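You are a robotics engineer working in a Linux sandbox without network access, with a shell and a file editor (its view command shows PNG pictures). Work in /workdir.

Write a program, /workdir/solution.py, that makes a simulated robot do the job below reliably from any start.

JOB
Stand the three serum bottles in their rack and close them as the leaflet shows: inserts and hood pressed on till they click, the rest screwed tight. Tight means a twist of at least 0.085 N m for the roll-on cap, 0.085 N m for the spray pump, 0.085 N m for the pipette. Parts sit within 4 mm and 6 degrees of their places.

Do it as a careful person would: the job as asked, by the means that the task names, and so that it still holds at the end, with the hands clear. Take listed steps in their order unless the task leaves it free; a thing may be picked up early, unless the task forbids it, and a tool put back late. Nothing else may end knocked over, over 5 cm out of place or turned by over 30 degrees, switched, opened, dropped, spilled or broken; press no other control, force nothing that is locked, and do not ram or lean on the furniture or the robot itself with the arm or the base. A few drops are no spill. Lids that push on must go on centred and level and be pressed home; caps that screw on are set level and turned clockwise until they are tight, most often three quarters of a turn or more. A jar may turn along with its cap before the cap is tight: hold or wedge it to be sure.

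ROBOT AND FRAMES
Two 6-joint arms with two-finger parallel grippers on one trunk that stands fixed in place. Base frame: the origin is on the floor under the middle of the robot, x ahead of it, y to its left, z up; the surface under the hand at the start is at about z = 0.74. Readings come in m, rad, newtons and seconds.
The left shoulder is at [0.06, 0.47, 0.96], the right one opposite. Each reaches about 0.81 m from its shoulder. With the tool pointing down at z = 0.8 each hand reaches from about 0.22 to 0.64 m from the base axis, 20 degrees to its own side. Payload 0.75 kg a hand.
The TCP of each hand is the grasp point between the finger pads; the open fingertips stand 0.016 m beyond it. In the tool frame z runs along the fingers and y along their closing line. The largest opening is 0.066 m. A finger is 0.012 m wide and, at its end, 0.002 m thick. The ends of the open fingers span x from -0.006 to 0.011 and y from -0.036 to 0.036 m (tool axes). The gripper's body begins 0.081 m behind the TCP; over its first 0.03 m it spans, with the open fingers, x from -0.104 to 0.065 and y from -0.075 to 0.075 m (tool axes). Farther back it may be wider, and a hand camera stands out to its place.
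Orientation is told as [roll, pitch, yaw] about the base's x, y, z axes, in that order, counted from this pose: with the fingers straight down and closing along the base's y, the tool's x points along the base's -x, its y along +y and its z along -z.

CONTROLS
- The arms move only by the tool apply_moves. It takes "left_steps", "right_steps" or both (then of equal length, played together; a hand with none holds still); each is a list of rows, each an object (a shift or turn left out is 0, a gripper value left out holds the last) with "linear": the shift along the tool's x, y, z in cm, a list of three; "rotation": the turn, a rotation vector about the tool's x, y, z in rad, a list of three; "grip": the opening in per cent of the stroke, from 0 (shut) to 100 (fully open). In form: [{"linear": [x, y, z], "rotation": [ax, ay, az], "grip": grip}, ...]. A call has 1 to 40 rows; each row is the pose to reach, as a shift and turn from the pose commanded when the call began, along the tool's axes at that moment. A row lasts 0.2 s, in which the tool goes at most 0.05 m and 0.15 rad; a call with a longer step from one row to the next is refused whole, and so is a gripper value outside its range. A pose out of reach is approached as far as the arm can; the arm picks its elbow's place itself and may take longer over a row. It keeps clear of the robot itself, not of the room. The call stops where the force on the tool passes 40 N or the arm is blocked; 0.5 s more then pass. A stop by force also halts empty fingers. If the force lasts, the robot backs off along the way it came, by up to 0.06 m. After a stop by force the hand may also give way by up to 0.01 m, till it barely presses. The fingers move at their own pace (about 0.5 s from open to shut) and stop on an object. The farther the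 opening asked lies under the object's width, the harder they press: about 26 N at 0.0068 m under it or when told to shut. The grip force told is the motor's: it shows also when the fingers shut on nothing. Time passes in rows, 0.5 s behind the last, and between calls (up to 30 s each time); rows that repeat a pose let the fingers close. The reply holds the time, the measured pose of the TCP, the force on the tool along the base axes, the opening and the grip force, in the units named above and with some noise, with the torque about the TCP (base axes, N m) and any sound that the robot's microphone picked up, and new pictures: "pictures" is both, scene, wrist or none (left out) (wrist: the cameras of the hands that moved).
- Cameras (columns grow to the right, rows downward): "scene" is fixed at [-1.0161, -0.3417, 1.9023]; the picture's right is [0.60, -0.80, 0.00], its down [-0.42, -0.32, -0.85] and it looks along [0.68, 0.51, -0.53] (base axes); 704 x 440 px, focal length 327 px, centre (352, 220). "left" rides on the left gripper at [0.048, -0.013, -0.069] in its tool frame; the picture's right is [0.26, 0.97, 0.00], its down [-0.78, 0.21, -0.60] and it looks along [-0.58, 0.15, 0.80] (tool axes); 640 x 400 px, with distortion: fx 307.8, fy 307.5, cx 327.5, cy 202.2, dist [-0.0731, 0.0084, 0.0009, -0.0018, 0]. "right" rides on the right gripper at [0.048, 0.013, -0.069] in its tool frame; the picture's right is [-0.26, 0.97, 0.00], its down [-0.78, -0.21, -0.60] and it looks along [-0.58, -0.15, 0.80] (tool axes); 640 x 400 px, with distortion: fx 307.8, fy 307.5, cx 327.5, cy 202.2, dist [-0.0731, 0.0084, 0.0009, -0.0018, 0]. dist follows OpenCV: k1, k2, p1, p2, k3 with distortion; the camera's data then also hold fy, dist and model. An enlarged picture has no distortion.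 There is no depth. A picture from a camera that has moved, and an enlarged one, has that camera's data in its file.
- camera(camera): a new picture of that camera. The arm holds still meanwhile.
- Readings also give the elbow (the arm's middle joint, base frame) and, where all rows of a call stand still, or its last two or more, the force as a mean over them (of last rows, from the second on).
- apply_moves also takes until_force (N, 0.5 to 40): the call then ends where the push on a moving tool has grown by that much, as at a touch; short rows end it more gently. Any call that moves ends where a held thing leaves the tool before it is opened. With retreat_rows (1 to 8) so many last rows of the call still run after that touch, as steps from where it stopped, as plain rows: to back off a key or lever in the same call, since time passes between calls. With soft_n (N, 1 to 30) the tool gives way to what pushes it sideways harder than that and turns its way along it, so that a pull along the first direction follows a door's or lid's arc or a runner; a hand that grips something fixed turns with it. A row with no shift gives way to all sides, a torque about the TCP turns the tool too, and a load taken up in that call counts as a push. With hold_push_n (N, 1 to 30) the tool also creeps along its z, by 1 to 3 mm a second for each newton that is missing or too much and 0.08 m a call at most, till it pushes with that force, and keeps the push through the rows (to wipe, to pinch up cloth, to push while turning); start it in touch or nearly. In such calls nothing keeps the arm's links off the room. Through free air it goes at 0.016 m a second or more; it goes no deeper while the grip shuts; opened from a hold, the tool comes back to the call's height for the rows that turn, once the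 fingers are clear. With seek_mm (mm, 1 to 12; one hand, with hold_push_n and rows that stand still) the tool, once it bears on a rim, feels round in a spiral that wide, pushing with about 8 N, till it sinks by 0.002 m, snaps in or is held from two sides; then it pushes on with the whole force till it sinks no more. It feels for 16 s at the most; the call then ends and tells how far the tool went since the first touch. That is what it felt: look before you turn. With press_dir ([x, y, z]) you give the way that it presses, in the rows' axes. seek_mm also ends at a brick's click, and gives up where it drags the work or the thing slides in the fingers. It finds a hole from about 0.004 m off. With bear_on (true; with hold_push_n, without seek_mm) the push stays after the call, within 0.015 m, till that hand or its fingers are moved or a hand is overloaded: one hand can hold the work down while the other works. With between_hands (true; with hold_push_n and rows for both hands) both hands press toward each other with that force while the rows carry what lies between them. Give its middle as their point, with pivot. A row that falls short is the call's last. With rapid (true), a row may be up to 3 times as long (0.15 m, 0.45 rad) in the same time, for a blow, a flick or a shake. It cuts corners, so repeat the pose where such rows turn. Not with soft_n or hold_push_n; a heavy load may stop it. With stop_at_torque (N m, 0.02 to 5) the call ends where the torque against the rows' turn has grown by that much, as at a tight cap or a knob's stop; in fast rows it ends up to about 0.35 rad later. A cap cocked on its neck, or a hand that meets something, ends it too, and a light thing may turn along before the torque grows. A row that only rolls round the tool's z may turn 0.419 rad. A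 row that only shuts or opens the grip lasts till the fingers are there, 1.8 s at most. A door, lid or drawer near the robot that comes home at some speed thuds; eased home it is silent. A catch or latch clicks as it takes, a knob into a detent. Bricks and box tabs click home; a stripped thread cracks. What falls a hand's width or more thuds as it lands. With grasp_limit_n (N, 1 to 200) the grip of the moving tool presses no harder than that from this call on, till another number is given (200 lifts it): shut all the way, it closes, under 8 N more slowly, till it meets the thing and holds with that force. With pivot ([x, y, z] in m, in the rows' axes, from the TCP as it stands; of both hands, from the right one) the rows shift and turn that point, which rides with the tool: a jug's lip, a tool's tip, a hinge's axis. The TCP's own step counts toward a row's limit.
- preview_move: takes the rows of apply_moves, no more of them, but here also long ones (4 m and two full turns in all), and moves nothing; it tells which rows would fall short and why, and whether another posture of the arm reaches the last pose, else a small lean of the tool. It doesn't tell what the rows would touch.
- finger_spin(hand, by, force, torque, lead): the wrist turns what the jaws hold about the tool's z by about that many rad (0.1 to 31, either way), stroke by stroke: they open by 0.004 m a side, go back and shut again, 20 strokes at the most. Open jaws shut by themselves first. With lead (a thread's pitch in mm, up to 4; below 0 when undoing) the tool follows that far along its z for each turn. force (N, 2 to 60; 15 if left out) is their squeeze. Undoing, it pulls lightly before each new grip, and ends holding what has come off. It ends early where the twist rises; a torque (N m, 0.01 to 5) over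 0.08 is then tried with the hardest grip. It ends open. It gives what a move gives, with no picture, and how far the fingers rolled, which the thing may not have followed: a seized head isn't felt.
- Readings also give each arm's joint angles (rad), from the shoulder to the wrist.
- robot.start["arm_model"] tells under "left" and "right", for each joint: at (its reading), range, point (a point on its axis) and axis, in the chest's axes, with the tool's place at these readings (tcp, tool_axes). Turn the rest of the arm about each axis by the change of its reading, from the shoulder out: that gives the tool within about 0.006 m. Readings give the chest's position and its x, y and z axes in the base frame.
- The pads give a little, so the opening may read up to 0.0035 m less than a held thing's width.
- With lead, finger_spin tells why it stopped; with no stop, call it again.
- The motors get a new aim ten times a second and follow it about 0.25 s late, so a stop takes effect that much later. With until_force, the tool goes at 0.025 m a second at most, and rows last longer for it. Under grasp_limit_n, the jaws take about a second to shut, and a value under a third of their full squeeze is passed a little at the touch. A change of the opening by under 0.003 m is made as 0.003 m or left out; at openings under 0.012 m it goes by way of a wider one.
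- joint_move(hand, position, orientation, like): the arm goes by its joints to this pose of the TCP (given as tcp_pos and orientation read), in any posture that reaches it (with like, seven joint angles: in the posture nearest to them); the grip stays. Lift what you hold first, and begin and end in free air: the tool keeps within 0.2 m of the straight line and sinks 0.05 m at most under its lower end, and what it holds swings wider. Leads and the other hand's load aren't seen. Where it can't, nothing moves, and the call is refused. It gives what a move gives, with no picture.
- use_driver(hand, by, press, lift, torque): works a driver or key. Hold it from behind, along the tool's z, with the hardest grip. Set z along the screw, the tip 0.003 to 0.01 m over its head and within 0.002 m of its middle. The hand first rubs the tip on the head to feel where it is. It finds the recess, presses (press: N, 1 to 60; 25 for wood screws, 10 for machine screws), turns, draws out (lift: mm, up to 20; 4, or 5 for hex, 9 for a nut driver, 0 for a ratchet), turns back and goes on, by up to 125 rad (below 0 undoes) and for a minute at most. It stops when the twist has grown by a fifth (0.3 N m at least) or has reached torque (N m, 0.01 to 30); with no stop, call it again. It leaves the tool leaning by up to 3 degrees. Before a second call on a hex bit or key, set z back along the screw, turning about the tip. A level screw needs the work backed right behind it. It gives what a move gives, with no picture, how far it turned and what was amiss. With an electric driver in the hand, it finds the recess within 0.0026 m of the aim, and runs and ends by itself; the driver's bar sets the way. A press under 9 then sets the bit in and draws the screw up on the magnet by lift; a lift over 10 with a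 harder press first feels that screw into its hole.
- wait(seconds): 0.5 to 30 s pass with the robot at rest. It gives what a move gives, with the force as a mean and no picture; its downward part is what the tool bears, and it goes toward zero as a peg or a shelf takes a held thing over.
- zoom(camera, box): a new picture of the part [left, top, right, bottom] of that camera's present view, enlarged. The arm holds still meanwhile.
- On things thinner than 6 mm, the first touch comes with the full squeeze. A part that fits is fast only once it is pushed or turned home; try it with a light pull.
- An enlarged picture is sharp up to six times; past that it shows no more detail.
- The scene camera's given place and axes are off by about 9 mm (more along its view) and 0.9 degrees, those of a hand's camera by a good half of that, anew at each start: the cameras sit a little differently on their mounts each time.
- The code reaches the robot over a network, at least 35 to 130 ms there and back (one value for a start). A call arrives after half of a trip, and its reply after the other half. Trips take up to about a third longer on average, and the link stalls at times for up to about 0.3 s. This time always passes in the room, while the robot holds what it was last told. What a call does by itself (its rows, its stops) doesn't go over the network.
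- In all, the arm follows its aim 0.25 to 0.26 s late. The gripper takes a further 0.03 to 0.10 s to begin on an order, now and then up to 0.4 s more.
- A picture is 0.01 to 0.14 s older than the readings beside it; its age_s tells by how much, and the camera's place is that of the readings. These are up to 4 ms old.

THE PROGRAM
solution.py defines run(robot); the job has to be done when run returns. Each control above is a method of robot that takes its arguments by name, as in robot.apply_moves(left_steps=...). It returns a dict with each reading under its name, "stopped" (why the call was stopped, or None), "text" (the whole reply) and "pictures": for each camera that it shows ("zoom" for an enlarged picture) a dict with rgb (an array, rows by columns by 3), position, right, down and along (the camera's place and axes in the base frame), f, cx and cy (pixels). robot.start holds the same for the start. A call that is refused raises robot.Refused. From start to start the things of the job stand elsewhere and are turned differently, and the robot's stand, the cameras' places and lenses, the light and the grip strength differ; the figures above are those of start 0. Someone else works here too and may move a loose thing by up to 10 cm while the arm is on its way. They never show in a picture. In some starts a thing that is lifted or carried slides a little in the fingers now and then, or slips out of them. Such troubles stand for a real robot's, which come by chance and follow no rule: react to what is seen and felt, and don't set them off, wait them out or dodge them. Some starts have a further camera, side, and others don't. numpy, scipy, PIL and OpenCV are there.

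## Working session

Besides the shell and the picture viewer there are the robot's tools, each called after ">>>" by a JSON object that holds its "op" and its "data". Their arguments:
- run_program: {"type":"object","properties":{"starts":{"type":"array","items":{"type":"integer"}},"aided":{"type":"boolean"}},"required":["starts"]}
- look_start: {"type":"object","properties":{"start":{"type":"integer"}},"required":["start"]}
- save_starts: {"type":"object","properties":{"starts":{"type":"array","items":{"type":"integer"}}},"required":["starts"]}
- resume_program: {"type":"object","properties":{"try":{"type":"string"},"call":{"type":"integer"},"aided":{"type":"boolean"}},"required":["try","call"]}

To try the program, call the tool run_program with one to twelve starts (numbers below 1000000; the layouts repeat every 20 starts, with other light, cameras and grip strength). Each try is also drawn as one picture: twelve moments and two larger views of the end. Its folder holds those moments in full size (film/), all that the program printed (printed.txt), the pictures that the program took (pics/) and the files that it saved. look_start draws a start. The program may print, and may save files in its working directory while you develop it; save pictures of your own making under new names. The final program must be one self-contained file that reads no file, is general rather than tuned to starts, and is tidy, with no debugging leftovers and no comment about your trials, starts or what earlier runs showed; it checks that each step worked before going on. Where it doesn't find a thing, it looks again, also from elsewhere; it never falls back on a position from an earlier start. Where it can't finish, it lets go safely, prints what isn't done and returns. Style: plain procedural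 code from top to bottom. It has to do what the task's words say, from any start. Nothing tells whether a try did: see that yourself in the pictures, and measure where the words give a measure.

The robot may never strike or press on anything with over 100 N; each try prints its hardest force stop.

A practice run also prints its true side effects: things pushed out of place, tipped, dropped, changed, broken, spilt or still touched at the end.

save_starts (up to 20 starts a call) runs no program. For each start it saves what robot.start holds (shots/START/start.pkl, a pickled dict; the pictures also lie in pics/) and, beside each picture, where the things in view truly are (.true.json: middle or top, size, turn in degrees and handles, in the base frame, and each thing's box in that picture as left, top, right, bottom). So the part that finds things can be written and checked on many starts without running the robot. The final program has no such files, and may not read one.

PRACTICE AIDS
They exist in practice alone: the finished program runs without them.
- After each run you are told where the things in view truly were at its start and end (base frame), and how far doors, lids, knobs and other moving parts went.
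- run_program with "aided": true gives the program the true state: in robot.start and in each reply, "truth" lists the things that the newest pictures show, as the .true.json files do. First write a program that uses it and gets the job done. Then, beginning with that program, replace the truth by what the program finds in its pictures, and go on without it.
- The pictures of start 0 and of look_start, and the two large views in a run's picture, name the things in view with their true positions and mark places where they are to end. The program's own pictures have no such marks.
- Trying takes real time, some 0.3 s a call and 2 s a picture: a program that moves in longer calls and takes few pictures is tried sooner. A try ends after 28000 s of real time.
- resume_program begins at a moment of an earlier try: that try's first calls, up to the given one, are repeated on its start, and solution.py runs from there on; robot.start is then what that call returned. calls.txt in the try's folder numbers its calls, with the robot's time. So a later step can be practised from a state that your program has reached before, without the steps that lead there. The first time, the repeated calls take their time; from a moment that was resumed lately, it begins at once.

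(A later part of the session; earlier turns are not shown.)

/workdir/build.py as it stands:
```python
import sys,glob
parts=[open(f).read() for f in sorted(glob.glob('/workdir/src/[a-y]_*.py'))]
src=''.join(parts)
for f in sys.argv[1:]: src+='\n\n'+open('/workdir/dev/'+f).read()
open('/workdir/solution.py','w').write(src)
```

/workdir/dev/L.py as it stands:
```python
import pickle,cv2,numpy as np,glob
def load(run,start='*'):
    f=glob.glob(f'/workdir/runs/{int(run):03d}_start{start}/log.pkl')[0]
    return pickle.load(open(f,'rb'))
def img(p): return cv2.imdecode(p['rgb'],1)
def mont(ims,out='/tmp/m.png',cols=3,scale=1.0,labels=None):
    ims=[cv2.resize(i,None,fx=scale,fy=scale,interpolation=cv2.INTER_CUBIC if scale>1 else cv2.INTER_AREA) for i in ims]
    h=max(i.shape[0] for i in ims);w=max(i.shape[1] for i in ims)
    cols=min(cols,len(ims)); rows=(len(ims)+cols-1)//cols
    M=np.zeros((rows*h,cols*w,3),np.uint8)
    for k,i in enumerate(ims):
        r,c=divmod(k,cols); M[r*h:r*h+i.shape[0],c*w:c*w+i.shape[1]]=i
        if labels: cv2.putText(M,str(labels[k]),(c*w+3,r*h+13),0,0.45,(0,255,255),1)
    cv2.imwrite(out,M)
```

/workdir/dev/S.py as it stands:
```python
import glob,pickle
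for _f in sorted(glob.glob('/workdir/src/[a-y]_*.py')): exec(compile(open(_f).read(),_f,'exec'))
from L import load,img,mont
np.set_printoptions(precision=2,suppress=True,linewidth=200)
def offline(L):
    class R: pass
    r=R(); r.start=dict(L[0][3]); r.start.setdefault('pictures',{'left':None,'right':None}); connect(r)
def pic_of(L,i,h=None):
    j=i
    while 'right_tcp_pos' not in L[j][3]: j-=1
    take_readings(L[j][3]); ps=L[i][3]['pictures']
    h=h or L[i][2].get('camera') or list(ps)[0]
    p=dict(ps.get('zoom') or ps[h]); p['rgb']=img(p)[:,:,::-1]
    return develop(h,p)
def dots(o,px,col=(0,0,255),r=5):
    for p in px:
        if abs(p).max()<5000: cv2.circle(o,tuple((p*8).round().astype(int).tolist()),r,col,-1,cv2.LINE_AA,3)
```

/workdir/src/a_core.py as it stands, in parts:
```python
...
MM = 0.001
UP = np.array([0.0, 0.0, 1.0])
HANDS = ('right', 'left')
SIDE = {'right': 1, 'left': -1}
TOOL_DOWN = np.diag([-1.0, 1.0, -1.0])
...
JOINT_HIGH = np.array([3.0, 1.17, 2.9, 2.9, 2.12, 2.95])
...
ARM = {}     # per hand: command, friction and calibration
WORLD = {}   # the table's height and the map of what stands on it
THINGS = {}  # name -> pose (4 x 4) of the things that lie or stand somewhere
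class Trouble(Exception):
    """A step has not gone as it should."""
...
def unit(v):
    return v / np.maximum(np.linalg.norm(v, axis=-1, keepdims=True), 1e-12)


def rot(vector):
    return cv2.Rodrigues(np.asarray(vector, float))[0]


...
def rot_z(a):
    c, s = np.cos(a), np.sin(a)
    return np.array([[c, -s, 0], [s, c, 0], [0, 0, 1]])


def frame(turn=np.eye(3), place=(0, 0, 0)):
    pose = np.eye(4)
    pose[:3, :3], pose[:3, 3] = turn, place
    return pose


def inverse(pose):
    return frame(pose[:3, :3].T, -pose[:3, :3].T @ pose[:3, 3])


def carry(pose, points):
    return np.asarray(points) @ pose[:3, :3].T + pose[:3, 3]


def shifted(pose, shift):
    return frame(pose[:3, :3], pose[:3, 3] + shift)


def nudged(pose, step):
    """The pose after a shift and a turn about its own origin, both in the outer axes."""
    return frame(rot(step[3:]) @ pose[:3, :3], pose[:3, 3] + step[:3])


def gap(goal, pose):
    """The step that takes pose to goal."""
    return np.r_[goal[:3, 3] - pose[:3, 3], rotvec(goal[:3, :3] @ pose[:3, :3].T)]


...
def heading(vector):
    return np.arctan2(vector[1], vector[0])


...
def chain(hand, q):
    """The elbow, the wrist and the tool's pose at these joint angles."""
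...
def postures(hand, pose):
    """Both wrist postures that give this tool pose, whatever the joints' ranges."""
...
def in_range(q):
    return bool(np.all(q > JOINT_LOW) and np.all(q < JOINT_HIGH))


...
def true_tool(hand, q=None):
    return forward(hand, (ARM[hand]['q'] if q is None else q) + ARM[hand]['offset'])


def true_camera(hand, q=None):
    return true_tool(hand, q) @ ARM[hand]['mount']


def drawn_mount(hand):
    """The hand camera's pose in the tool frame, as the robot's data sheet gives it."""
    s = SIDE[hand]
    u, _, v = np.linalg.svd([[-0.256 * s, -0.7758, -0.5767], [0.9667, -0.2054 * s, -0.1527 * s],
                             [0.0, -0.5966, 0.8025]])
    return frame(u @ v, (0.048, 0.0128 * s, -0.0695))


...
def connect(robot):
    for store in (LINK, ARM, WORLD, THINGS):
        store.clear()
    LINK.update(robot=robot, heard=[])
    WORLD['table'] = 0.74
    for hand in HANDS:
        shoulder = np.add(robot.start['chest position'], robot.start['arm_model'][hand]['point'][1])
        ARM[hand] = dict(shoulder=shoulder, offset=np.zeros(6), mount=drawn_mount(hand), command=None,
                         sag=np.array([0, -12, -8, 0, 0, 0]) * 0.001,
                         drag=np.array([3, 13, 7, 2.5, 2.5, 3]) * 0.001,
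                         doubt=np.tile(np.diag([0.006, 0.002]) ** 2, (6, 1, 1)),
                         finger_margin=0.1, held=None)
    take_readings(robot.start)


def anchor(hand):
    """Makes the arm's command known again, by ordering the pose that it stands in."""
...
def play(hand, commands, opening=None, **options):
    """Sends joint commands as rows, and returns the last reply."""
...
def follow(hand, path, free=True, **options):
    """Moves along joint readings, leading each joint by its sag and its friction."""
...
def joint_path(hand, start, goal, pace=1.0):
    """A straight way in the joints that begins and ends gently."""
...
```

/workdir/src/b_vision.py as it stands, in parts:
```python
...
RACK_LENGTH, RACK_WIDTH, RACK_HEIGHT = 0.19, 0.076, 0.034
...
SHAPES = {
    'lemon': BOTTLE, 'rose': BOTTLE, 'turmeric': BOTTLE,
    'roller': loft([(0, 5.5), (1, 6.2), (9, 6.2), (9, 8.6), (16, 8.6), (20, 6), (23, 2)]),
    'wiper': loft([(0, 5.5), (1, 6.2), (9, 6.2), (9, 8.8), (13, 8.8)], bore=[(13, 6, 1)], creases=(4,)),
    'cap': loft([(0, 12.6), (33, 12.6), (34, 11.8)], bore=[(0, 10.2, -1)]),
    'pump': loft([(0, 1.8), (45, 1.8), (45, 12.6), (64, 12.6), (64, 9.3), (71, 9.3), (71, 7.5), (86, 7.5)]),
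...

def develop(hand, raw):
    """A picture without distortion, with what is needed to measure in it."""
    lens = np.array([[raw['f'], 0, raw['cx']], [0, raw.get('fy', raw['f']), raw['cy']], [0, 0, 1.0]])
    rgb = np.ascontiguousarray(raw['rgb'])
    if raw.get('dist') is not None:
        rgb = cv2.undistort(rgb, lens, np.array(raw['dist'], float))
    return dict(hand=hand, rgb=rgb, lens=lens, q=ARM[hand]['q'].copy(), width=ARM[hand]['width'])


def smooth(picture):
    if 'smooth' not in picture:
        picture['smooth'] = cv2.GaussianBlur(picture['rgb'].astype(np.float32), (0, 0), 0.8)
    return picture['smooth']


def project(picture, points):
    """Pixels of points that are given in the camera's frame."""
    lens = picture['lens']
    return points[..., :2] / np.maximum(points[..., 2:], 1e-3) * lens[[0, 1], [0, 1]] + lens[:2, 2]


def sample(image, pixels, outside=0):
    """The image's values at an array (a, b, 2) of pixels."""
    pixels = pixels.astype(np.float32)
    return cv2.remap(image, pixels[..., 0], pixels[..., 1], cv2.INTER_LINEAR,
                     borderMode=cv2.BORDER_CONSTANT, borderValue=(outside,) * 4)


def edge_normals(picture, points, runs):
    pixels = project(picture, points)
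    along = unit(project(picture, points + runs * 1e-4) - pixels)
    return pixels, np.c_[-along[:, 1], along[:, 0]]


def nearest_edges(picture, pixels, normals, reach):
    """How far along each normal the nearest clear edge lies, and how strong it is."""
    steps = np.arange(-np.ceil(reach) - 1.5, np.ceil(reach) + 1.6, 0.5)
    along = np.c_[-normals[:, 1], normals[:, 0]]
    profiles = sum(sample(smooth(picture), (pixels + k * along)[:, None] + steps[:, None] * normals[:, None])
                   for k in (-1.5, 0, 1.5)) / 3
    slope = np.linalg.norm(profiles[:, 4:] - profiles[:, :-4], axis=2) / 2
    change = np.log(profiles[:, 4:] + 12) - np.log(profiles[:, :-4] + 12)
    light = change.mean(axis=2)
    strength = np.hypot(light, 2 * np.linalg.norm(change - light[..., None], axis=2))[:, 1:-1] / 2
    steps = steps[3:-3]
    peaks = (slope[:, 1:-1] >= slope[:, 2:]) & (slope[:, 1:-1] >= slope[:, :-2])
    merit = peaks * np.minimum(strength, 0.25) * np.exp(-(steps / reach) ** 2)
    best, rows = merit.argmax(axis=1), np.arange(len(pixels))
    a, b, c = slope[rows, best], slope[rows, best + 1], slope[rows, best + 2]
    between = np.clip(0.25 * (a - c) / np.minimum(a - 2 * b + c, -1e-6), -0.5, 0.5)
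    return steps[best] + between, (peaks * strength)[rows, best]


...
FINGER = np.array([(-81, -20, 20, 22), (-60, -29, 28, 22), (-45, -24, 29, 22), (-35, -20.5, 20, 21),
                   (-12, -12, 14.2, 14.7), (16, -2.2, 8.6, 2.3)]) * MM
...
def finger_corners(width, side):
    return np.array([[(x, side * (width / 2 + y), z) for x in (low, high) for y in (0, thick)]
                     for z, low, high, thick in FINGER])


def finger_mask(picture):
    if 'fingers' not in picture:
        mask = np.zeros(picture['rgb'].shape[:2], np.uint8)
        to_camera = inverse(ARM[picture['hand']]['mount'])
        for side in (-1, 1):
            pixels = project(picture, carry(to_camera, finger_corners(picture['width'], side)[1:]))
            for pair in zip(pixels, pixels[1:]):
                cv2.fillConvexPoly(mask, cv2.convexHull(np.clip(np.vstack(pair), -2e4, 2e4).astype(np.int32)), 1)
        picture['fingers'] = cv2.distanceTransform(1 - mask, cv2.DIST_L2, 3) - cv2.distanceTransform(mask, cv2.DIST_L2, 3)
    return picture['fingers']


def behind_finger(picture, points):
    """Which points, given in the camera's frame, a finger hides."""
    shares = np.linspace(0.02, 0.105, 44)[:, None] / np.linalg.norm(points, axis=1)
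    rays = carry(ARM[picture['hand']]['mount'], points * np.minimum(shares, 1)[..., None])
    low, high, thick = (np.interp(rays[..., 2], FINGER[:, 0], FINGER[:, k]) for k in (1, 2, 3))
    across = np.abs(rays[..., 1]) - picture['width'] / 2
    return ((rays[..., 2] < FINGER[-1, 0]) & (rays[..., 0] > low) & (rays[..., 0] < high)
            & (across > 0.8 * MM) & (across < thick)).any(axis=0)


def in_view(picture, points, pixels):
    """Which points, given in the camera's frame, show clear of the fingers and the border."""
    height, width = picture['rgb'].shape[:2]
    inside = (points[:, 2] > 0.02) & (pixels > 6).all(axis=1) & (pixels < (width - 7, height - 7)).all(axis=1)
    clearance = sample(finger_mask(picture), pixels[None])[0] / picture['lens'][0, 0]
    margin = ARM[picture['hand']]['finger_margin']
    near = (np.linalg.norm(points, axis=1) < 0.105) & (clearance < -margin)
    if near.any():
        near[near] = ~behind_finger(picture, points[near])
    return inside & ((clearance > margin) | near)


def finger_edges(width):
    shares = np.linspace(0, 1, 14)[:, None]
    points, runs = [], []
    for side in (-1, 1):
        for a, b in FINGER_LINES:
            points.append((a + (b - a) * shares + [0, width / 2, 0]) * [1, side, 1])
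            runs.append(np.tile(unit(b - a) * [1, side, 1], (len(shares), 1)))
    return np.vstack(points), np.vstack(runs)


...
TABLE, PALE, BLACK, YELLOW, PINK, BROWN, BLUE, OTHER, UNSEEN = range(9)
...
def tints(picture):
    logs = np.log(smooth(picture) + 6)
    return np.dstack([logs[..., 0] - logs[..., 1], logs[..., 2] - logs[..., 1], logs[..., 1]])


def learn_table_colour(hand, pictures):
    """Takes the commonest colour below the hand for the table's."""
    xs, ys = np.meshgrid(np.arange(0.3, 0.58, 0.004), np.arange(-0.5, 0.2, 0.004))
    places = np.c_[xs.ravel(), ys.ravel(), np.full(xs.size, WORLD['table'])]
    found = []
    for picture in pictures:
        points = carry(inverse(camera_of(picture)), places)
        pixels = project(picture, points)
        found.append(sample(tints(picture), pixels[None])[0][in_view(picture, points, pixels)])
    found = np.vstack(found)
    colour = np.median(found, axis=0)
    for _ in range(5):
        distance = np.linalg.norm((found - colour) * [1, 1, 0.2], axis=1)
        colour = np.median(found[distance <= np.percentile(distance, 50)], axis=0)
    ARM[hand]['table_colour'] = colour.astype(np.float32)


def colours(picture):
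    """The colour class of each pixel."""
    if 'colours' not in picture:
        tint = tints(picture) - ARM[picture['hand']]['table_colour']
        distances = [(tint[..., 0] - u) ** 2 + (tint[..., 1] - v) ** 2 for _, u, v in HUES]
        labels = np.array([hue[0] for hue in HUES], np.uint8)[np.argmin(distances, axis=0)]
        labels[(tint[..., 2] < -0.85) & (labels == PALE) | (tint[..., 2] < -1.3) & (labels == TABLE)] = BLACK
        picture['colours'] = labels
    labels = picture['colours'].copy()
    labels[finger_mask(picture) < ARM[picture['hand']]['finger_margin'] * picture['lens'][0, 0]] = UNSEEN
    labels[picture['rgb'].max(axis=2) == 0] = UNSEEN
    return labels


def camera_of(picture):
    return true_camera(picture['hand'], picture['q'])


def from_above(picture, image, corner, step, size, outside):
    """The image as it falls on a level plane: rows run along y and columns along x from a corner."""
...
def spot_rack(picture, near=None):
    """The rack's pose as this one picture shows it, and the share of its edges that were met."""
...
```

View /tmp/m.png

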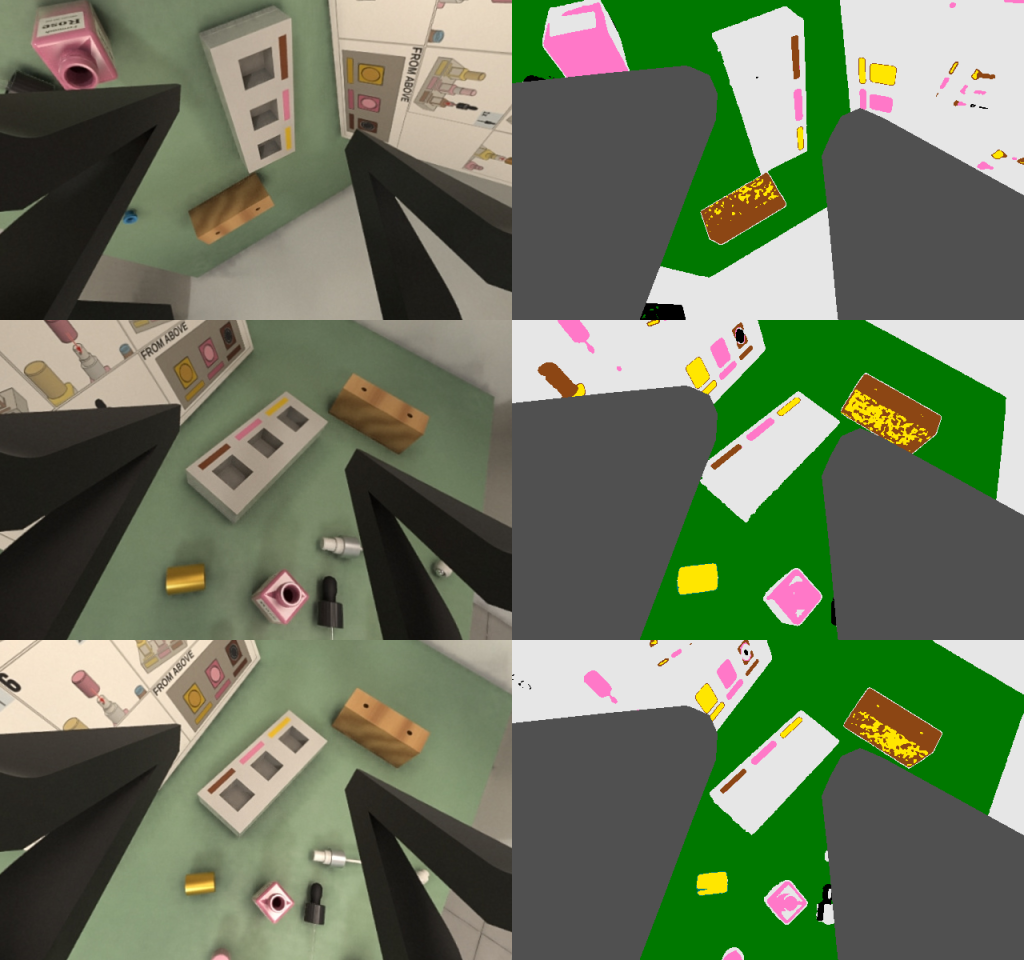

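```bash
cd /workdir && python3 - <<'EOF'
import re
p='src/b_vision.py'; s=open(p).read()
a=s.index("def develop("); b=s.index("def project(")
s=s[:a]+'''def develop(hand, raw):
    """A smoothed picture without distortion, with what is needed to measure in it."""
    lens = np.array([[raw['f'], 0, raw['cx']], [0, raw.get('fy', raw['f']), raw['cy']], [0, 0, 1.0]])
    image = np.ascontiguousarray(raw['rgb']).astype(np.uint16) * 16
    if raw.get('dist') is not None:
        image = cv2.undistort(image, lens, np.array(raw['dist'], float))
    return dict(hand=hand, image=cv2.GaussianBlur(image, (0, 0), 0.8), lens=lens, q=ARM[hand]['q'].copy(),
                width=ARM[hand]['width'])


'''+s[b:]
s=s.replace("""    profiles = sum(sample(smooth(picture), (pixels + k * along)[:, None] + steps[:, None] * normals[:, None])
                   for k in (-1.5, 0, 1.5)) / 3""","""    profiles = sum(sample(picture['image'], (pixels + k * along)[:, None] + steps[:, None] * normals[:, None])
                   for k in (-1.5, 0, 1.5)) / 48""")
a=s.index("def finger_mask("); b=s.index("def behind_finger(")
s=s[:a]+'''def finger_mask(picture):
    """Per pixel: 0 clear of the fingers, 1 near their outline, 2 well inside it."""
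    arm = ARM[picture['hand']]
    if picture.get('finger_margin') != arm['finger_margin']:
        mask = np.zeros(picture['image'].shape[:2], np.uint8)
        for side in (-1, 1):
            pixels = project(picture, carry(inverse(arm['mount']), finger_corners(picture['width'], side)[1:]))
            for pair in zip(pixels, pixels[1:]):
                cv2.fillConvexPoly(mask, cv2.convexHull(np.clip(np.vstack(pair), -2e4, 2e4).astype(np.int32)), 1)
        margin = arm['finger_margin'] * picture['lens'][0, 0]
        outside, inside = (cv2.distanceTransform(m, cv2.DIST_L2, 3) for m in (1 - mask, mask))
        picture.update(fingers=(outside < margin).astype(np.uint8) + (inside > margin), finger_margin=arm['finger_margin'])
    return picture['fingers']


'''+s[b:]
a=s.index("    height, width = picture['rgb'].shape[:2]"); b=s.index("def finger_edges(")
s=s[:a]+'''    height, width = picture['image'].shape[:2]
    inside = (points[:, 2] > 0.02) & (pixels > 6).all(axis=1) & (pixels < (width - 7, height - 7)).all(axis=1)
    cover = value_at(finger_mask(picture), pixels)
    near = (np.linalg.norm(points, axis=1) < 0.105) & (cover == 2)
    if near.any():
        near[near] = ~behind_finger(picture, points[near])
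    return inside & ((cover == 0) | near)


def value_at(image, pixels):
    index = np.clip(pixels + 0.5, 0, np.array(image.shape[1::-1]) - 1).astype(int)
    return image[index[..., 1], index[..., 0]]


'''+s[b:]
s=s.replace("logs = np.log(smooth(picture) + 6)","logs = np.log(picture['image'] / np.float32(16) + 6)")
s=s.replace("""    labels[finger_mask(picture) < ARM[picture['hand']]['finger_margin'] * picture['lens'][0, 0]] = UNSEEN
    labels[picture['rgb'].max(axis=2) == 0] = UNSEEN
""","""    labels[finger_mask(picture) > 0] = UNSEEN
""")
s=s.replace("found.append(sample(tints(picture), pixels[None])[0][in_view(picture, points, pixels)])","found.append(value_at(tints(picture), pixels)[in_view(picture, points, pixels)])")
open(p,'w').write(s)
EOF
cat > src/c_motion.py <<'EOF'


# -------------------------------------------------------- what is in the way

MAP_CORNER, MAP_STEP, MAP_SIZE = np.array([0.0, -0.9]), 0.003, (330, 600)
MAP_LEVELS = np.arange(0.004, 0.3, 0.008)
MAP_CELLS = np.dstack(np.meshgrid(np.arange(MAP_SIZE[0]), np.arange(MAP_SIZE[1]))) * MAP_STEP + MAP_CORNER


def disc(radius):
    size = 2 * int(round(radius / MAP_STEP)) + 1
    return cv2.getStructuringElement(cv2.MORPH_ELLIPSE, (size, size))


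def carve(picture):
    """Marks as empty all the space through which this picture shows the table."""
    table = cv2.erode((colours(picture) == TABLE).astype(np.uint8), np.ones((5, 5), np.uint8))
    for empty, level in zip(WORLD['empty'], MAP_LEVELS):
        empty |= from_above(picture, table, np.r_[MAP_CORNER, WORLD['table'] + level], MAP_STEP, MAP_SIZE, 0)


def carved_heights():
    """How high things may stand at each cell; what stands far off is taken to lean back."""
    empty = WORLD['empty']
    clear = np.minimum.reduce([empty[k:len(empty) - 3 + k] for k in range(4)]) > 0
    heights = np.where(clear.any(axis=0), MAP_LEVELS[clear.argmax(axis=0)], MAP_LEVELS[-1])
    heights[heights == MAP_LEVELS[0]] = 0
    bare = cv2.morphologyEx(empty[0], cv2.MORPH_OPEN, disc(0.009)) > 0
    columns = np.arange(MAP_SIZE[0])
    last_bare = np.maximum.accumulate(np.where(bare, columns, -1), axis=1)
    leaning = np.where(last_bare < 0, 0, 0.06 + 2.8 * MAP_STEP * (columns - last_bare))
    beside_table = ~cv2.dilate(bare.any(axis=1).astype(np.uint8), np.ones((41, 1), np.uint8)).astype(bool)
    return np.where(beside_table, MAP_LEVELS[-1], np.minimum(heights, leaning)).astype(np.float32)


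def solid_points(name, spacing=2.5 * MM):
    """Points all over a thing's surface, in its own frame."""
    if name == 'rack':
        xs, ys = (np.linspace(-size / 2, size / 2, int(size / spacing)) for size in (RACK_LENGTH, RACK_WIDTH))
        return np.array([(x, y, RACK_HEIGHT) for x in xs for y in ys])
    shape = SHAPES[name]
    mesh = shape['mesh']
    parts = [a + (b - a) * u for a, b in zip(mesh, mesh[1:])
             for u in np.linspace(0, 1, 2 + int(np.linalg.norm(b - a, axis=1).max() / spacing))]
    parts += [ring * [u, u, 1] for ring in (mesh[0], mesh[-1]) for u in np.arange(0, 1, 0.15)]
    points = np.vstack(parts + [(part + np.roll(part, 1, axis=0)) / 2 for part in parts]
                       + [part + (np.roll(part, 1, axis=0) - part) * u for part in parts for u in np.arange(0.1, 1, 0.1)])
    return points[np.unique(np.round(points / spacing), axis=0, return_index=True)[1]]


SOLIDS = {name: solid_points(name) for name in ['rack', *SHAPES]}


def cells_of(points):
    index = np.clip((points[..., :2] - MAP_CORNER) / MAP_STEP + 0.5, 0, np.array(MAP_SIZE) - 1).astype(int)
    return index[..., 1], index[..., 0]


def heights_of(names):
    heights = np.zeros(MAP_SIZE[::-1], np.float32)
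    for name in names:
        points = carry(THINGS[name], SOLIDS[name])
        np.maximum.at(heights, cells_of(points), points[:, 2] - WORLD['table'])
    return cv2.morphologyEx(heights, cv2.MORPH_CLOSE, np.ones((3, 3), np.uint8))


def obstacles(leave_out=(), margin=0.003):
    """Height maps, grown by the margin for the fingers and by more for the gripper's body."""
    heights = np.maximum(WORLD['heights'], heights_of(name for name in THINGS if name not in leave_out))
    heights = np.where(heights > 0, heights + margin, 0).astype(np.float32)
    return cv2.dilate(heights, disc(margin)), cv2.dilate(heights, disc(margin + 0.012)) + 0.006


def body_points():
    """Points on the gripper's body, its cameras and the wrist, in the tool frame."""
    boxes = [((-24, 24), (-75, 75), (-125, -81)), ((36, 65), (-24, 24), (-95, -60)),
             ((-104, 40), (-26, 26), (-135, -81)), ((-40, 40), (-40, 40), (-235, -135))]
    points = []
    for box in boxes:
        axes = [np.linspace(low, high, 2 + int((high - low) / 18)) for low, high in box]
        points += [p for p in np.stack(np.meshgrid(*axes), axis=-1).reshape(-1, 3)
                   if any(p[k] in box[k] for k in range(3))]
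    return np.array(points) * MM


BODY = body_points()


def finger_points(width):
    points = []
    for z in np.r_[16:-20:-4, -20:-82:-7] * MM:
        low, high, thick = (np.interp(z, FINGER[:, 0], FINGER[:, k]) for k in (1, 2, 3))
        points += [(x, side * (width / 2 + y), z) for side in (-1, 1)
                   for x in np.linspace(low, high, 5) for y in (0, thick / 2, thick)]
    return np.array(points)


def headroom(poses, maps, fingers, body=BODY):
    """How far the gripper stays above the maps at each tool pose; below zero it touches."""
    poses = np.asarray(poses)
    rooms = []
    for heights, points in zip(maps, (fingers, body)):
        placed = points @ poses[:, :3, :3].transpose(0, 2, 1) + poses[:, None, :3, 3]
        rooms.append((placed[..., 2] - WORLD['table'] - heights[cells_of(placed)]).min(axis=1))
    return np.minimum(*rooms)


def hand_points(hand):
    """The fingers and what they hold, in the tool frame."""
    arm = ARM[hand]
    points = finger_points(arm['width'])
    return np.vstack([points, carry(arm['grip'], SOLIDS[arm['held']][::3])]) if arm['held'] else points


# ------------------------------------------------------------ getting about

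def comfortable(q, spare=0.0):
    """Whether the joints are in range, with the elbow and the wrist well bent."""
    return q is not None and in_range(q) and q[2] > 0.5 + spare and 0.28 + spare / 2 < q[4] < JOINT_HIGH[4] - spare / 2


def reach(hand, pose, spare=0.0):
    """The joint readings for this true tool pose, with the wrist bent down, or None."""
    options = postures(hand, pose)
    q = options[0] - ARM[hand]['offset'] if options else None
    return q if comfortable(q, spare) else None


def raised(hand, q, height):
    """Joint readings that bring the tool up by this much, drawing it in as far as need be."""
    pose = true_tool(hand, q)
    inward = unit((ARM[hand]['shoulder'] - chain(hand, q)[1]) * [1, 1, 0])
    for draw in (0, 0.02, 0.05, 0.1):
        higher = reach(hand, shifted(pose, UP * height + inward * draw))
        if higher is not None:
            return higher
    return None


def travel(hand, goal, margin=0.012, pace=1.0):
    """Takes the arm to these joint readings by the lowest way that is clear."""
    start, points = ARM[hand]['q'], hand_points(hand)
    wide, tight = obstacles(margin=margin), obstacles(margin=0)
    rises = sorted(((a, b) for a in (0, 0.03, 0.07, 0.12, 0.2) for b in (0, 0.03, 0.07, 0.12, 0.2)), key=sum)
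    best = (np.inf, None)
    for first, last in rises:
        stops = [start] + [raised(hand, q, rise) for q, rise in ((start, first), (goal, last)) if rise] + [goal]
        if any(q is None for q in stops):
            continue
        poses = np.array([true_tool(hand, a + (b - a) * u) for a, b in zip(stops, stops[1:])
                          for u in np.linspace(0, 1, 4 + int(np.abs(b - a).max() / 0.025))])
        moves = [np.linalg.norm(poses[:, :3, 3] - end[:3, 3], axis=1)
                 + 0.1 * np.linalg.norm(poses[:, :3, :3] - end[:3, :3], axis=(1, 2)) for end in poses[[0, -1]]]
        away = np.minimum(*moves)
        room = headroom(poses, tight, points)
        wanted = np.minimum(min(room[0], room[-1]) + 0.3 * away - 0.002, margin)
        lack = max((wanted - room).max(), -headroom(poses, wide, points)[away > 0.05].min(initial=1))
        best = min(best, (lack, stops), key=lambda option: option[0])
        if lack <= 0:
            break
    if best[0] > 0.006:
        raise Trouble('there is no clear way for the %s arm' % hand)
    path = [q for a, b in zip(best[1], best[1][1:]) for q in joint_path(hand, a, b, pace)]
    reply = follow(hand, path)
    if reply['stopped']:
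        anchor(hand)
        raise Trouble('the %s arm was stopped on its way: %s' % (hand, reply['stopped']))


def parked(hand):
    return postures(hand, frame(TOOL_DOWN, ARM[hand]['shoulder'] + [0.27, 0.04 * SIDE[hand], 0.13]))[0]


def take_turn(hand):
    """Parks the other arm, so that this one has the table to itself."""
    other = HANDS[1 - HANDS.index(hand)]
    if np.abs(ARM[other]['q'] - parked(other)).max() > 0.1:
        travel(other, parked(other))


def look(hand):
    reply = play(hand, [ARM[hand]['command']], pictures='wrist')
    return develop(hand, reply['pictures'][hand])


def viewpoints(hand, target, distances, margin, lean=0.7, count=500):
    """Clear joint readings from which the hand's camera sees the target above its fingers."""
    chance, mount = WORLD['chance'], ARM[hand]['mount']
    outward = heading(target - ARM[hand]['shoulder'])
    found = []
    for _ in range(count):
        way = chance.uniform(0, 2 * np.pi)
        tilt = lean * np.sqrt(chance.uniform()) * np.array([np.cos(way), np.sin(way), 0])
        turn = rot(tilt) @ rot_z(outward + chance.uniform(-2.4, 2.4)) @ TOOL_DOWN
        ray = unit(np.array([0.06 * -SIDE[hand], -0.3, 1]))
        place = target - turn @ carry(mount, ray * chance.uniform(*distances))
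        q = reach(hand, frame(turn, place), 0.1)
        if q is not None and abs(q[3]) < 1.3 and (turn @ mount[:3, :3] @ ray)[2] < -np.cos(lean + 0.1):
            found.append(q)
    if not found:
        return []
    rooms = headroom([true_tool(hand, q) for q in found], obstacles(margin=margin), hand_points(hand))
    return [q for q, room in zip(found, rooms) if room > margin]


def most_varied(hand, options, count, features):
    """So many of these joint readings, as unlike as can be, in a short order to visit them."""
    if not options:
        return []
    features = np.array([features(q) for q in options])
    chosen = [int(np.argmin([np.abs(q - ARM[hand]['q']).sum() for q in options]))]
    while len(chosen) < min(count, len(options)):
        chosen.append(int(np.linalg.norm(features[:, None] - features[chosen], axis=2).min(axis=1).argmax()))
    left, tour = [options[k] for k in chosen], [ARM[hand]['q']]
    while left:
        tour.append(left.pop(int(np.argmin([np.abs(q - tour[-1]).sum() for q in left]))))
    return tour[1:]


def pictures_of(hand, target, distances, count, margin=0.015, lean=0.7):
    """Pictures of a place from several sides."""
    options = viewpoints(hand, target, distances, margin, lean)
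    pictures = []
    for q in most_varied(hand, options, count, lambda q: unit(true_camera(hand, q)[:3, 3] - target)):
        travel(hand, q)
        pictures.append(look(hand))
    return pictures
EOF
cat > src/d_calibrate.py <<'EOF'


# ------------------------------------------------------------- calibration

def finger_marks(picture, reach):
    """Where the fingers' edges are seen: model points, their pixels and the edges' normals."""
    points, runs = finger_edges(picture['width'])
    to_camera = inverse(ARM[picture['hand']]['mount'])
    pixels, normals = edge_normals(picture, carry(to_camera, points), runs @ to_camera[:3, :3].T)
    dark = np.percentile(value_at(picture['image'], np.argwhere(finger_mask(picture) == 2)[::20, ::-1]), 70)
    capped = dict(picture, image=np.minimum(picture['image'], np.uint16(dark + 500))) if reach > 4 else picture
    misses, strengths = nearest_edges(capped, pixels, normals, reach)
    good = (strengths > 0.1) & (pixels > 8).all(axis=1) & (pixels < np.array(picture['image'].shape[1::-1]) - 9).all(axis=1)
    return points[good], (pixels + normals * misses[:, None])[good], normals[good]


def fit_arms(sights, reach):
    """Fits the joints' offsets, the cameras' mounts and the rack's place to all that was seen.

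    A sight is a picture and the rack's pose in its camera's frame. Gives each sight's miss.
    """
    marks = {hand: [(picture, *finger_marks(picture, reach)) for picture, _ in sights if picture['hand'] == hand][-8:]
             for hand in HANDS}
    centre = frame(place=(0, 0, RACK_HEIGHT))

    def unpack(x):
        for k, hand in enumerate(HANDS):
            ARM[hand]['offset'] = x[12 * k:12 * k + 6]
            ARM[hand]['mount'] = nudged(drawn_mount(hand), x[12 * k + 6:12 * k + 12])
        THINGS['rack'] = frame(rot_z(x[27]), x[24:27])
        WORLD['table'] = x[26]

    def rack_misses():
        return np.array([gap(camera_of(picture) @ seen @ centre, THINGS['rack'] @ centre) for picture, seen in sights])

    def residuals(x):
        unpack(x)
        priors = x[:24] / np.tile([0.035, 0.008, 0.008, 0.06, 0.03, 0.05] + [0.004] * 3 + [0.006] * 3, 2)
        parts = [(rack_misses() / ([0.0005] * 3 + [0.004] * 3)).ravel(), priors, [(x[26] - 0.74) / 0.004]]
        for hand in HANDS:
            to_camera = inverse(ARM[hand]['mount'])
            for picture, points, pixels, normals in marks[hand]:
                misses = np.sum((project(picture, carry(to_camera, points)) - pixels) * normals, axis=1)
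                parts.append(misses / (0.5 * reach + 1))
        return np.concatenate(parts)

    x = np.concatenate([np.r_[ARM[hand]['offset'], gap(ARM[hand]['mount'], drawn_mount(hand))] for hand in HANDS]
                       + [THINGS['rack'][:3, 3], [heading(THINGS['rack'][:3, 0])]])
    unpack(least_squares(residuals, x, x_scale=0.01, loss='soft_l1', max_nfev=12).x)
    return np.linalg.norm(rack_misses()[:, :3], axis=1)


def first_look():
    """Pictures from high above; they give the table's colour, a rough map and the rack."""
    pictures = []
    for hand in HANDS:
        take_turn(hand)
        own = []
        for x, y in ((0.5, 0.05), (0.36, -0.05), (0.38, 0.2), (0.52, 0.2), (0.5, 0.38), (0.36, 0.42)):
            own += pictures_of(hand, np.array([x, -SIDE[hand] * y, WORLD['table']]), (0.41, 0.45), 1, lean=0.45)
        learn_table_colour(hand, own)
        pictures += own
    for picture in pictures:
        carve(picture)
    WORLD['heights'] = np.maximum(cv2.dilate(carved_heights(), disc(0.03)), 0.12)
    return pictures


def calibrate(pictures):
    """Measures the rack from many postures of each arm, and gives all pictures taken."""
    spotted = [spot_rack(picture) for picture in pictures]
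    THINGS['rack'], share = max(spotted, key=lambda found: found[1])
    if share < 0.6:
        del THINGS['rack']
        raise Trouble('the rack was not found')
    sights = []
    for hand in HANDS[::-1]:
        take_turn(hand)
        target = THINGS['rack'][:3, 3] + UP * RACK_HEIGHT
        options = viewpoints(hand, target, (0.24, 0.42), 0.015, 0.85, 2500)
        for q in most_varied(hand, options, 14, lambda q: q * [3, 2, 2, 1.5, 1.5, 0.8]):
            travel(hand, q)
            pictures.append(look(hand))
            pose, share = spot_rack(pictures[-1], THINGS['rack'])
            if share > 0.7:
                sights.append((pictures[-1], inverse(camera_of(pictures[-1])) @ pose))
        if sum(picture['hand'] == hand for picture, _ in sights) < 5:
            raise Trouble('the %s camera did not see the rack well' % hand)
    for reach in (30, 20, 10, 4, 2):
        misses = fit_arms(sights, reach)
    if np.percentile(misses, 75) > 2.5 * MM:
        raise Trouble('the views of the rack do not agree')
    for hand in HANDS:
        ARM[hand]['finger_margin'] = 0.015
    WORLD['sights'] = sights
    WORLD['misses'] = misses
    return pictures
EOF
python3 - <<'EOF'
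p='/workdir/src/a_core.py'; s=open(p).read()
s=s.replace("""    WORLD['table'] = 0.74
""","""    WORLD.update(table=0.74, chance=np.random.default_rng(1), heights=np.full(MAP_SIZE[::-1], 0.24, np.float32),
                 empty=np.zeros((len(MAP_LEVELS), *MAP_SIZE[::-1]), np.uint8))
""")
open(p,'w').write(s)
EOF
cat > dev/logger.py <<'EOF'
import pickle, traceback
LOG = []
def _slim(r):
    rr = {k: v for k, v in r.items() if k != 'pictures'}
    rr['pictures'] = {c: {k: (v if k != 'rgb' else cv2.imencode('.jpg', v[:, :, ::-1], [1, 93, cv2.IMWRITE_JPEG_SAMPLING_FACTOR, cv2.IMWRITE_JPEG_SAMPLING_FACTOR_444])[1]) for k, v in p.items()} for c, p in (r.get('pictures') or {}).items()}
    return rr
def _stack():
    import sys
    f = sys._getframe(2); out = []
    while f and f.f_code.co_name != 'run': out.append(f.f_code.co_name); f = f.f_back
    return '/'.join(n for n in out[::-1] if n not in ('call', 'play', 'wrapped'))
def _state():
    return dict(things={k: v.copy() for k, v in THINGS.items()}, table=WORLD.get('table'),
                arm={h: {k: (v.copy() if hasattr(v, 'copy') else v) for k, v in a.items()} for h, a in ARM.items()})
class Logged:
    def __init__(s, robot):
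        s.robot, s.start, s.Refused = robot, robot.start, robot.Refused
        LOG.append(('start', None, {}, _slim(robot.start), None))
    def __getattr__(s, name):
        def wrapped(**kw):
            st = _state(); r = getattr(s.robot, name)(**kw)
            LOG.append((name, _stack(), kw, _slim(r), st)); return r
        return wrapped
def save_state(name):
    w = {k: v for k, v in WORLD.items() if k not in ('sights', 'pictures')}
    w['empty'] = np.packbits(w['empty'])
    pickle.dump(dict(ARM=ARM, WORLD=w, THINGS=THINGS, calls=len(LOG) - 1), open(name + '.pkl', 'wb'))
def load_state(path):
    d = pickle.load(open(path, 'rb'))
    d['WORLD']['empty'] = np.unpackbits(d['WORLD']['empty']).reshape(WORLD['empty'].shape)
    ARM.update(d['ARM']); WORLD.update(d['WORLD']); THINGS.update(d['THINGS'])
def logged(main):
    def run(robot):
        np.set_printoptions(precision=2, suppress=True, linewidth=200)
        try: main(Logged(robot))
        except Exception: print(traceback.format_exc()[-1500:])
        finally: pickle.dump(LOG, open('log.pkl', 'wb'))
    return run
EOF
cat > dev/e1.py <<'EOF'
def main(robot):
    connect(robot)
    for h in HANDS: anchor(h)
    t=time.process_time()
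    pictures = calibrate(first_look())
    print('cpu', time.process_time()-t, 'misses', WORLD['misses']*1000)
    for h in HANDS: print(h, np.degrees(ARM[h]['offset']), gap(ARM[h]['mount'],drawn_mount(h))*1000, ARM[h]['sag']*1000, ARM[h]['drag']*1000)
    print(THINGS['rack'][:3,3]*1000, np.degrees(heading(THINGS['rack'][:3,0])))
    WORLD['empty'][:]=0
    for p in pictures: carve(p)
    WORLD['heights']=np.maximum(carved_heights(),0.0)
    for hand,ys in (('right',(-0.44,-0.3,-0.16,-0.02)),('left',(0.1,))):
        take_turn(hand)
        for y in ys:
            for x in (0.35,0.53):
                pictures_of(hand,np.array([x,y,0.75]),(0.25,0.3),2,0.03,0.55)
    save_state('cal')
run=logged(main)
EOF
cat > dev/fake.py <<'EOF'
# kinematic stand-in robot for dry runs (no pictures)
from S import *
import sys,time
L=load(6,6); offline(L)
t=time.time(); o=viewpoints('right',np.array([.5,-.05,.74]),(0.41,0.45),0.015,0.45); print(len(o),time.time()-t)
for hand in HANDS:
  print([len(viewpoints(hand,np.array([x,-SIDE[hand]*y,.74]),(0.41,0.45),0.015,0.45)) for x, y in ((0.5, 0.05), (0.36, -0.05), (0.38, 0.2), (0.52, 0.2), (0.5, 0.38), (0.36, 0.42))], parked(hand), comfortable(parked(hand)))
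print({k:len(v) for k,v in SOLIDS.items()},len(BODY),len(finger_points(.03)))
EOF
cd dev && python3 fake.py; python3 - <<'EOF'
import pickle
for s in range(20):
    d=pickle.load(open(f'/workdir/shots/{s}/start.pkl','rb')); print(s,d['left_tcp_pos'],d['right_tcp_pos'],list(d['pictures']))
EOF
```

```text
64 0.040604352951049805
[75, 64, 245, 137, 203, 322] [ 0.15 -0.28  1.77  0.    1.65  0.15] True
[90, 61, 238, 149, 198, 327] [-0.15 -0.28  1.77  0.    1.65 -0.15] True
{'rack': 2280, 'lemon': 1570, 'rose': 1570, 'turmeric': 1570, 'roller': 202, 'wiper': 162, 'cap': 710, 'pump': 834, 'hood': 538, 'pipette': 854} 486 540
0 [0.3517, 0.0165, 0.9947] [0.3926, -0.2867, 1.0645] ['scene', 'right', 'left']
1 [0.3491, 0.0459, 1.0209] [0.3816, -0.3497, 1.0008] ['scene', 'right', 'left', 'side']
2 [0.3419, 0.0853, 1.0014] [0.3651, -0.3073, 0.9966] ['scene', 'right', 'left', 'side']
3 [0.3456, 0.0675, 0.9857] [0.4063, -0.3759, 1.0322] ['scene', 'right', 'left']
4 [0.288, 0.0054, 1.035] [0.3574, -0.3092, 0.9939] ['scene', 'right', 'left', 'side']
5 [0.2768, 0.0813, 1.0621] [0.3271, -0.2606, 1.0628] ['scene', 'right', 'left']
6 [0.288, 0.0063, 1.0374] [0.4402, -0.3571, 1.0606] ['scene', 'right', 'left']
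7 [0.3498, 0.0345, 0.9588] [0.4094, -0.3043, 1.023] ['scene', 'right', 'left']
8 [0.409, 0.561, 0.9535] [0.3929, -0.4051, 0.9888] ['scene', 'right', 'left', 'side']
9 [0.3514, 0.0117, 0.9594] [0.3943, -0.3073, 1.0014] ['scene', 'right', 'left', 'side']
10 [0.3517, 0.0118, 0.9583] [0.4142, -0.329, 1.0798] ['scene', 'right', 'left', 'side']
11 [0.2881, 0.0, 1.0434] [0.4343, -0.3868, 1.0607] ['scene', 'right', 'left', 'side']
12 [0.3515, -0.0067, 0.9593] [0.415, -0.3308, 1.0377] ['scene', 'right', 'left']
13 [0.3507, 0.0285, 0.9588] [0.3514, -0.225, 1.0102] ['scene', 'right', 'left']
14 [0.3424, 0.0846, 1.0403] [0.382, -0.2549, 1.0269] ['scene', 'right', 'left', 'side']
15 [0.3504, 0.0323, 0.9971] [0.4385, -0.4055, 1.0574] ['scene', 'right', 'left', 'side']
16 [0.3505, 0.0252, 0.9592] [0.3942, -0.3533, 1.0542] ['scene', 'right', 'left']
17 [0.3498, 0.0363, 0.9884] [0.4422, -0.3727, 1.0065] ['scene', 'right', 'left', 'side']
18 [0.348, 0.0517, 1.0093] [0.3945, -0.2894, 1.0318] ['scene', 'right', 'left', 'side']
19 [0.3505, 0.0256, 0.959] [0.4434, -0.4056, 1.0086] ['scene', 'right', 'left']
```

```bash
cd /workdir && python3 build.py logger.py e1.py
```

```text
(no output)
```

>>> {"op": "run_program", "data": {"starts": [3,1], "aided": true}}

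```text
start 3: the program ran to its end; ended at 384 s after 137 calls; force stops 0; side effects: none; picture: runs/008_start3/film.png
truly, at the start (base frame, m): bottle rack middle [0.478, -0.208, 0.757], turned 93.0 degrees; lemon serum bottle middle [0.358, -0.113, 0.776], turned -57.0 degrees; rose serum bottle middle [0.343, -0.046, 0.776], turned 147.0 degrees; turmeric serum bottle middle [0.489, 0.075, 0.776], turned -34.0 degrees; roller ball middle [0.572, -0.126, 0.749], turned -150.0 degrees; roll-on cap middle [0.574, -0.216, 0.753], turned 67.0 degrees; spray pump middle [0.378, -0.24, 0.753], turned -82.0 degrees; pump hood middle [0.416, -0.043, 0.753], turned 93.0 degrees; neck wiper middle [0.398, 0.108, 0.746], turned 178.0 degrees; pipette middle [0.494, -0.012, 0.753], turned -115.0 degrees; honey pot middle [0.35, 0.165, 0.766], turned -90.0 degrees; flour pot middle [0.44, 0.165, 0.763], turned -90.0 degrees; pipette block middle [0.46, -0.34, 0.766], turned -90.0 degrees; juice beaker middle [0.35, 0.245, 0.765], turned -90.0 degrees; cork stopper middle [0.525, 0.165, 0.75], turned -90.0 degrees; strainer middle [0.45, 0.245, 0.75], turned -90.0 degrees
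truly, at the end (base frame, m): bottle rack middle [0.478, -0.208, 0.757], turned 93.0 degrees; lemon serum bottle middle [0.358, -0.113, 0.776], turned -57.0 degrees; rose serum bottle middle [0.343, -0.046, 0.776], turned 147.0 degrees; turmeric serum bottle middle [0.489, 0.075, 0.776], turned -34.0 degrees; roll-on cap middle [0.574, -0.216, 0.753], turned 67.0 degrees; spray pump middle [0.378, -0.24, 0.753], turned -82.0 degrees; pump hood middle [0.416, -0.043, 0.753], turned 93.0 degrees; neck wiper middle [0.398, 0.108, 0.746], turned 178.0 degrees; pipette middle [0.494, -0.012, 0.753], turned -115.0 degrees; reamer cone middle [0.55, 0.245, 0.764], turned -90.0 degrees; cork stopper middle [0.525, 0.165, 0.75], turned -90.0 degrees; flour pot middle [0.44, 0.165, 0.763], turned -90.0 degrees; strainer middle [0.45, 0.245, 0.75], turned -90.0 degrees; honey pot middle [0.35, 0.165, 0.766], turned -90.0 degrees; juice beaker middle [0.35, 0.245, 0.765], turned -90.0 degrees; mask board middle [0.475, 0.45, 0.76], turned -90.0 degrees
cpu 16.701432986 misses [0.45 0.31 0.81 0.26 0.35 0.73 0.85 0.6  0.5  0.42 0.49 0.99 0.37 0.83 0.48 0.22 0.38 0.29 0.24 1.4  0.35 0.71 0.48 0.21 0.66 0.5  0.79]
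right [-0.39 -0.08 -0.01  1.01 -1.11  4.11] [-3.41 -6.36  2.34 -7.27  0.97  6.75] [  0.26 -22.46  -8.98   5.39   1.27   0.91] [ 3.22 10.72  7.07  3.14  2.56  3.38]
left [ 0.32 -0.36  0.05 -0.93 -0.79 -0.04] [-6.46 -0.75  3.36 -4.02 -6.48 -1.44] [ 0.15 -6.61 -6.1  -2.99 -0.52  3.24] [ 2.31 12.33  7.7   2.84  3.14  2.63]
[ 482.49 -207.71  740.06] 92.99289738223217

start 1: the program ran to its end; ended at 380 s after 136 calls; force stops 0; side effects: none; picture: runs/008_start1/film.png
truly, at the start (base frame, m): bottle rack middle [0.52, -0.011, 0.757], turned 73.0 degrees; lemon serum bottle middle [0.588, -0.155, 0.776], turned -24.0 degrees; rose serum bottle middle [0.407, -0.106, 0.776], turned 147.0 degrees; turmeric serum bottle middle [0.587, -0.282, 0.776], turned 100.0 degrees; roller ball middle [0.342, -0.102, 0.749], turned 142.0 degrees; roll-on cap middle [0.282, -0.232, 0.753], turned -54.0 degrees; spray pump middle [0.389, -0.242, 0.753], turned 140.0 degrees; pump hood middle [0.425, -0.038, 0.753], turned 159.0 degrees; pipette middle [0.372, -0.43, 0.753], turned 55.0 degrees; pipette block middle [0.46, -0.34, 0.766], turned -90.0 degrees; honey pot middle [0.35, 0.165, 0.766], turned -90.0 degrees; flour pot middle [0.44, 0.165, 0.763], turned -90.0 degrees; juice beaker middle [0.35, 0.245, 0.765], turned -90.0 degrees; cork stopper middle [0.525, 0.165, 0.75], turned -90.0 degrees; strainer middle [0.45, 0.245, 0.75], turned -90.0 degrees; reamer cone middle [0.55, 0.245, 0.764], turned -90.0 degrees
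truly, at the end (base frame, m): bottle rack middle [0.52, -0.011, 0.757], turned 73.0 degrees; lemon serum bottle middle [0.588, -0.155, 0.776], turned -24.0 degrees; rose serum bottle middle [0.407, -0.106, 0.776], turned 147.0 degrees; turmeric serum bottle middle [0.587, -0.282, 0.776], turned 100.0 degrees; roller ball middle [0.342, -0.102, 0.749], turned 142.0 degrees; roll-on cap middle [0.282, -0.232, 0.753], turned -54.0 degrees; spray pump middle [0.389, -0.242, 0.753], turned 140.0 degrees; pump hood middle [0.425, -0.038, 0.753], turned 159.0 degrees; neck wiper middle [0.32, -0.166, 0.746], turned 10.0 degrees; pipette middle [0.372, -0.43, 0.753], turned 55.0 degrees; reamer cone middle [0.55, 0.245, 0.764], turned -90.0 degrees; cork stopper middle [0.525, 0.165, 0.75], turned -90.0 degrees; flour pot middle [0.44, 0.165, 0.763], turned -90.0 degrees; strainer middle [0.45, 0.245, 0.75], turned -90.0 degrees; honey pot middle [0.35, 0.165, 0.766], turned -90.0 degrees; juice beaker middle [0.35, 0.245, 0.765], turned -90.0 degrees
cpu 16.784440285000002 misses [0.54 0.35 1.24 0.66 0.3  0.53 0.18 0.3  0.47 0.79 0.52 0.12 0.66 0.35 0.5  1.31 0.27 0.31 0.32 0.73 0.37 0.56 0.63 0.54 0.53 0.09 0.52 1.11]
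right [-1.41  0.04  0.06  2.87  1.39  0.87] [-2.63  7.22  0.81  3.24 -0.36 -7.76] [  0.62 -16.93  -5.4   -2.53  -3.3    8.63] [ 3.27 12.35  7.79  3.49  1.61  3.17]
left [-0.07  0.1  -0.01 -0.14 -0.   -2.33] [-6.57 -9.41  0.78 -8.64  5.74  4.08] [ -0.74  -2.63 -11.65   1.31   1.59   4.03] [ 2.74 11.68  8.02  3.15  2.21  2.39]
[518.47 -12.23 739.09] 73.16321286268914
```

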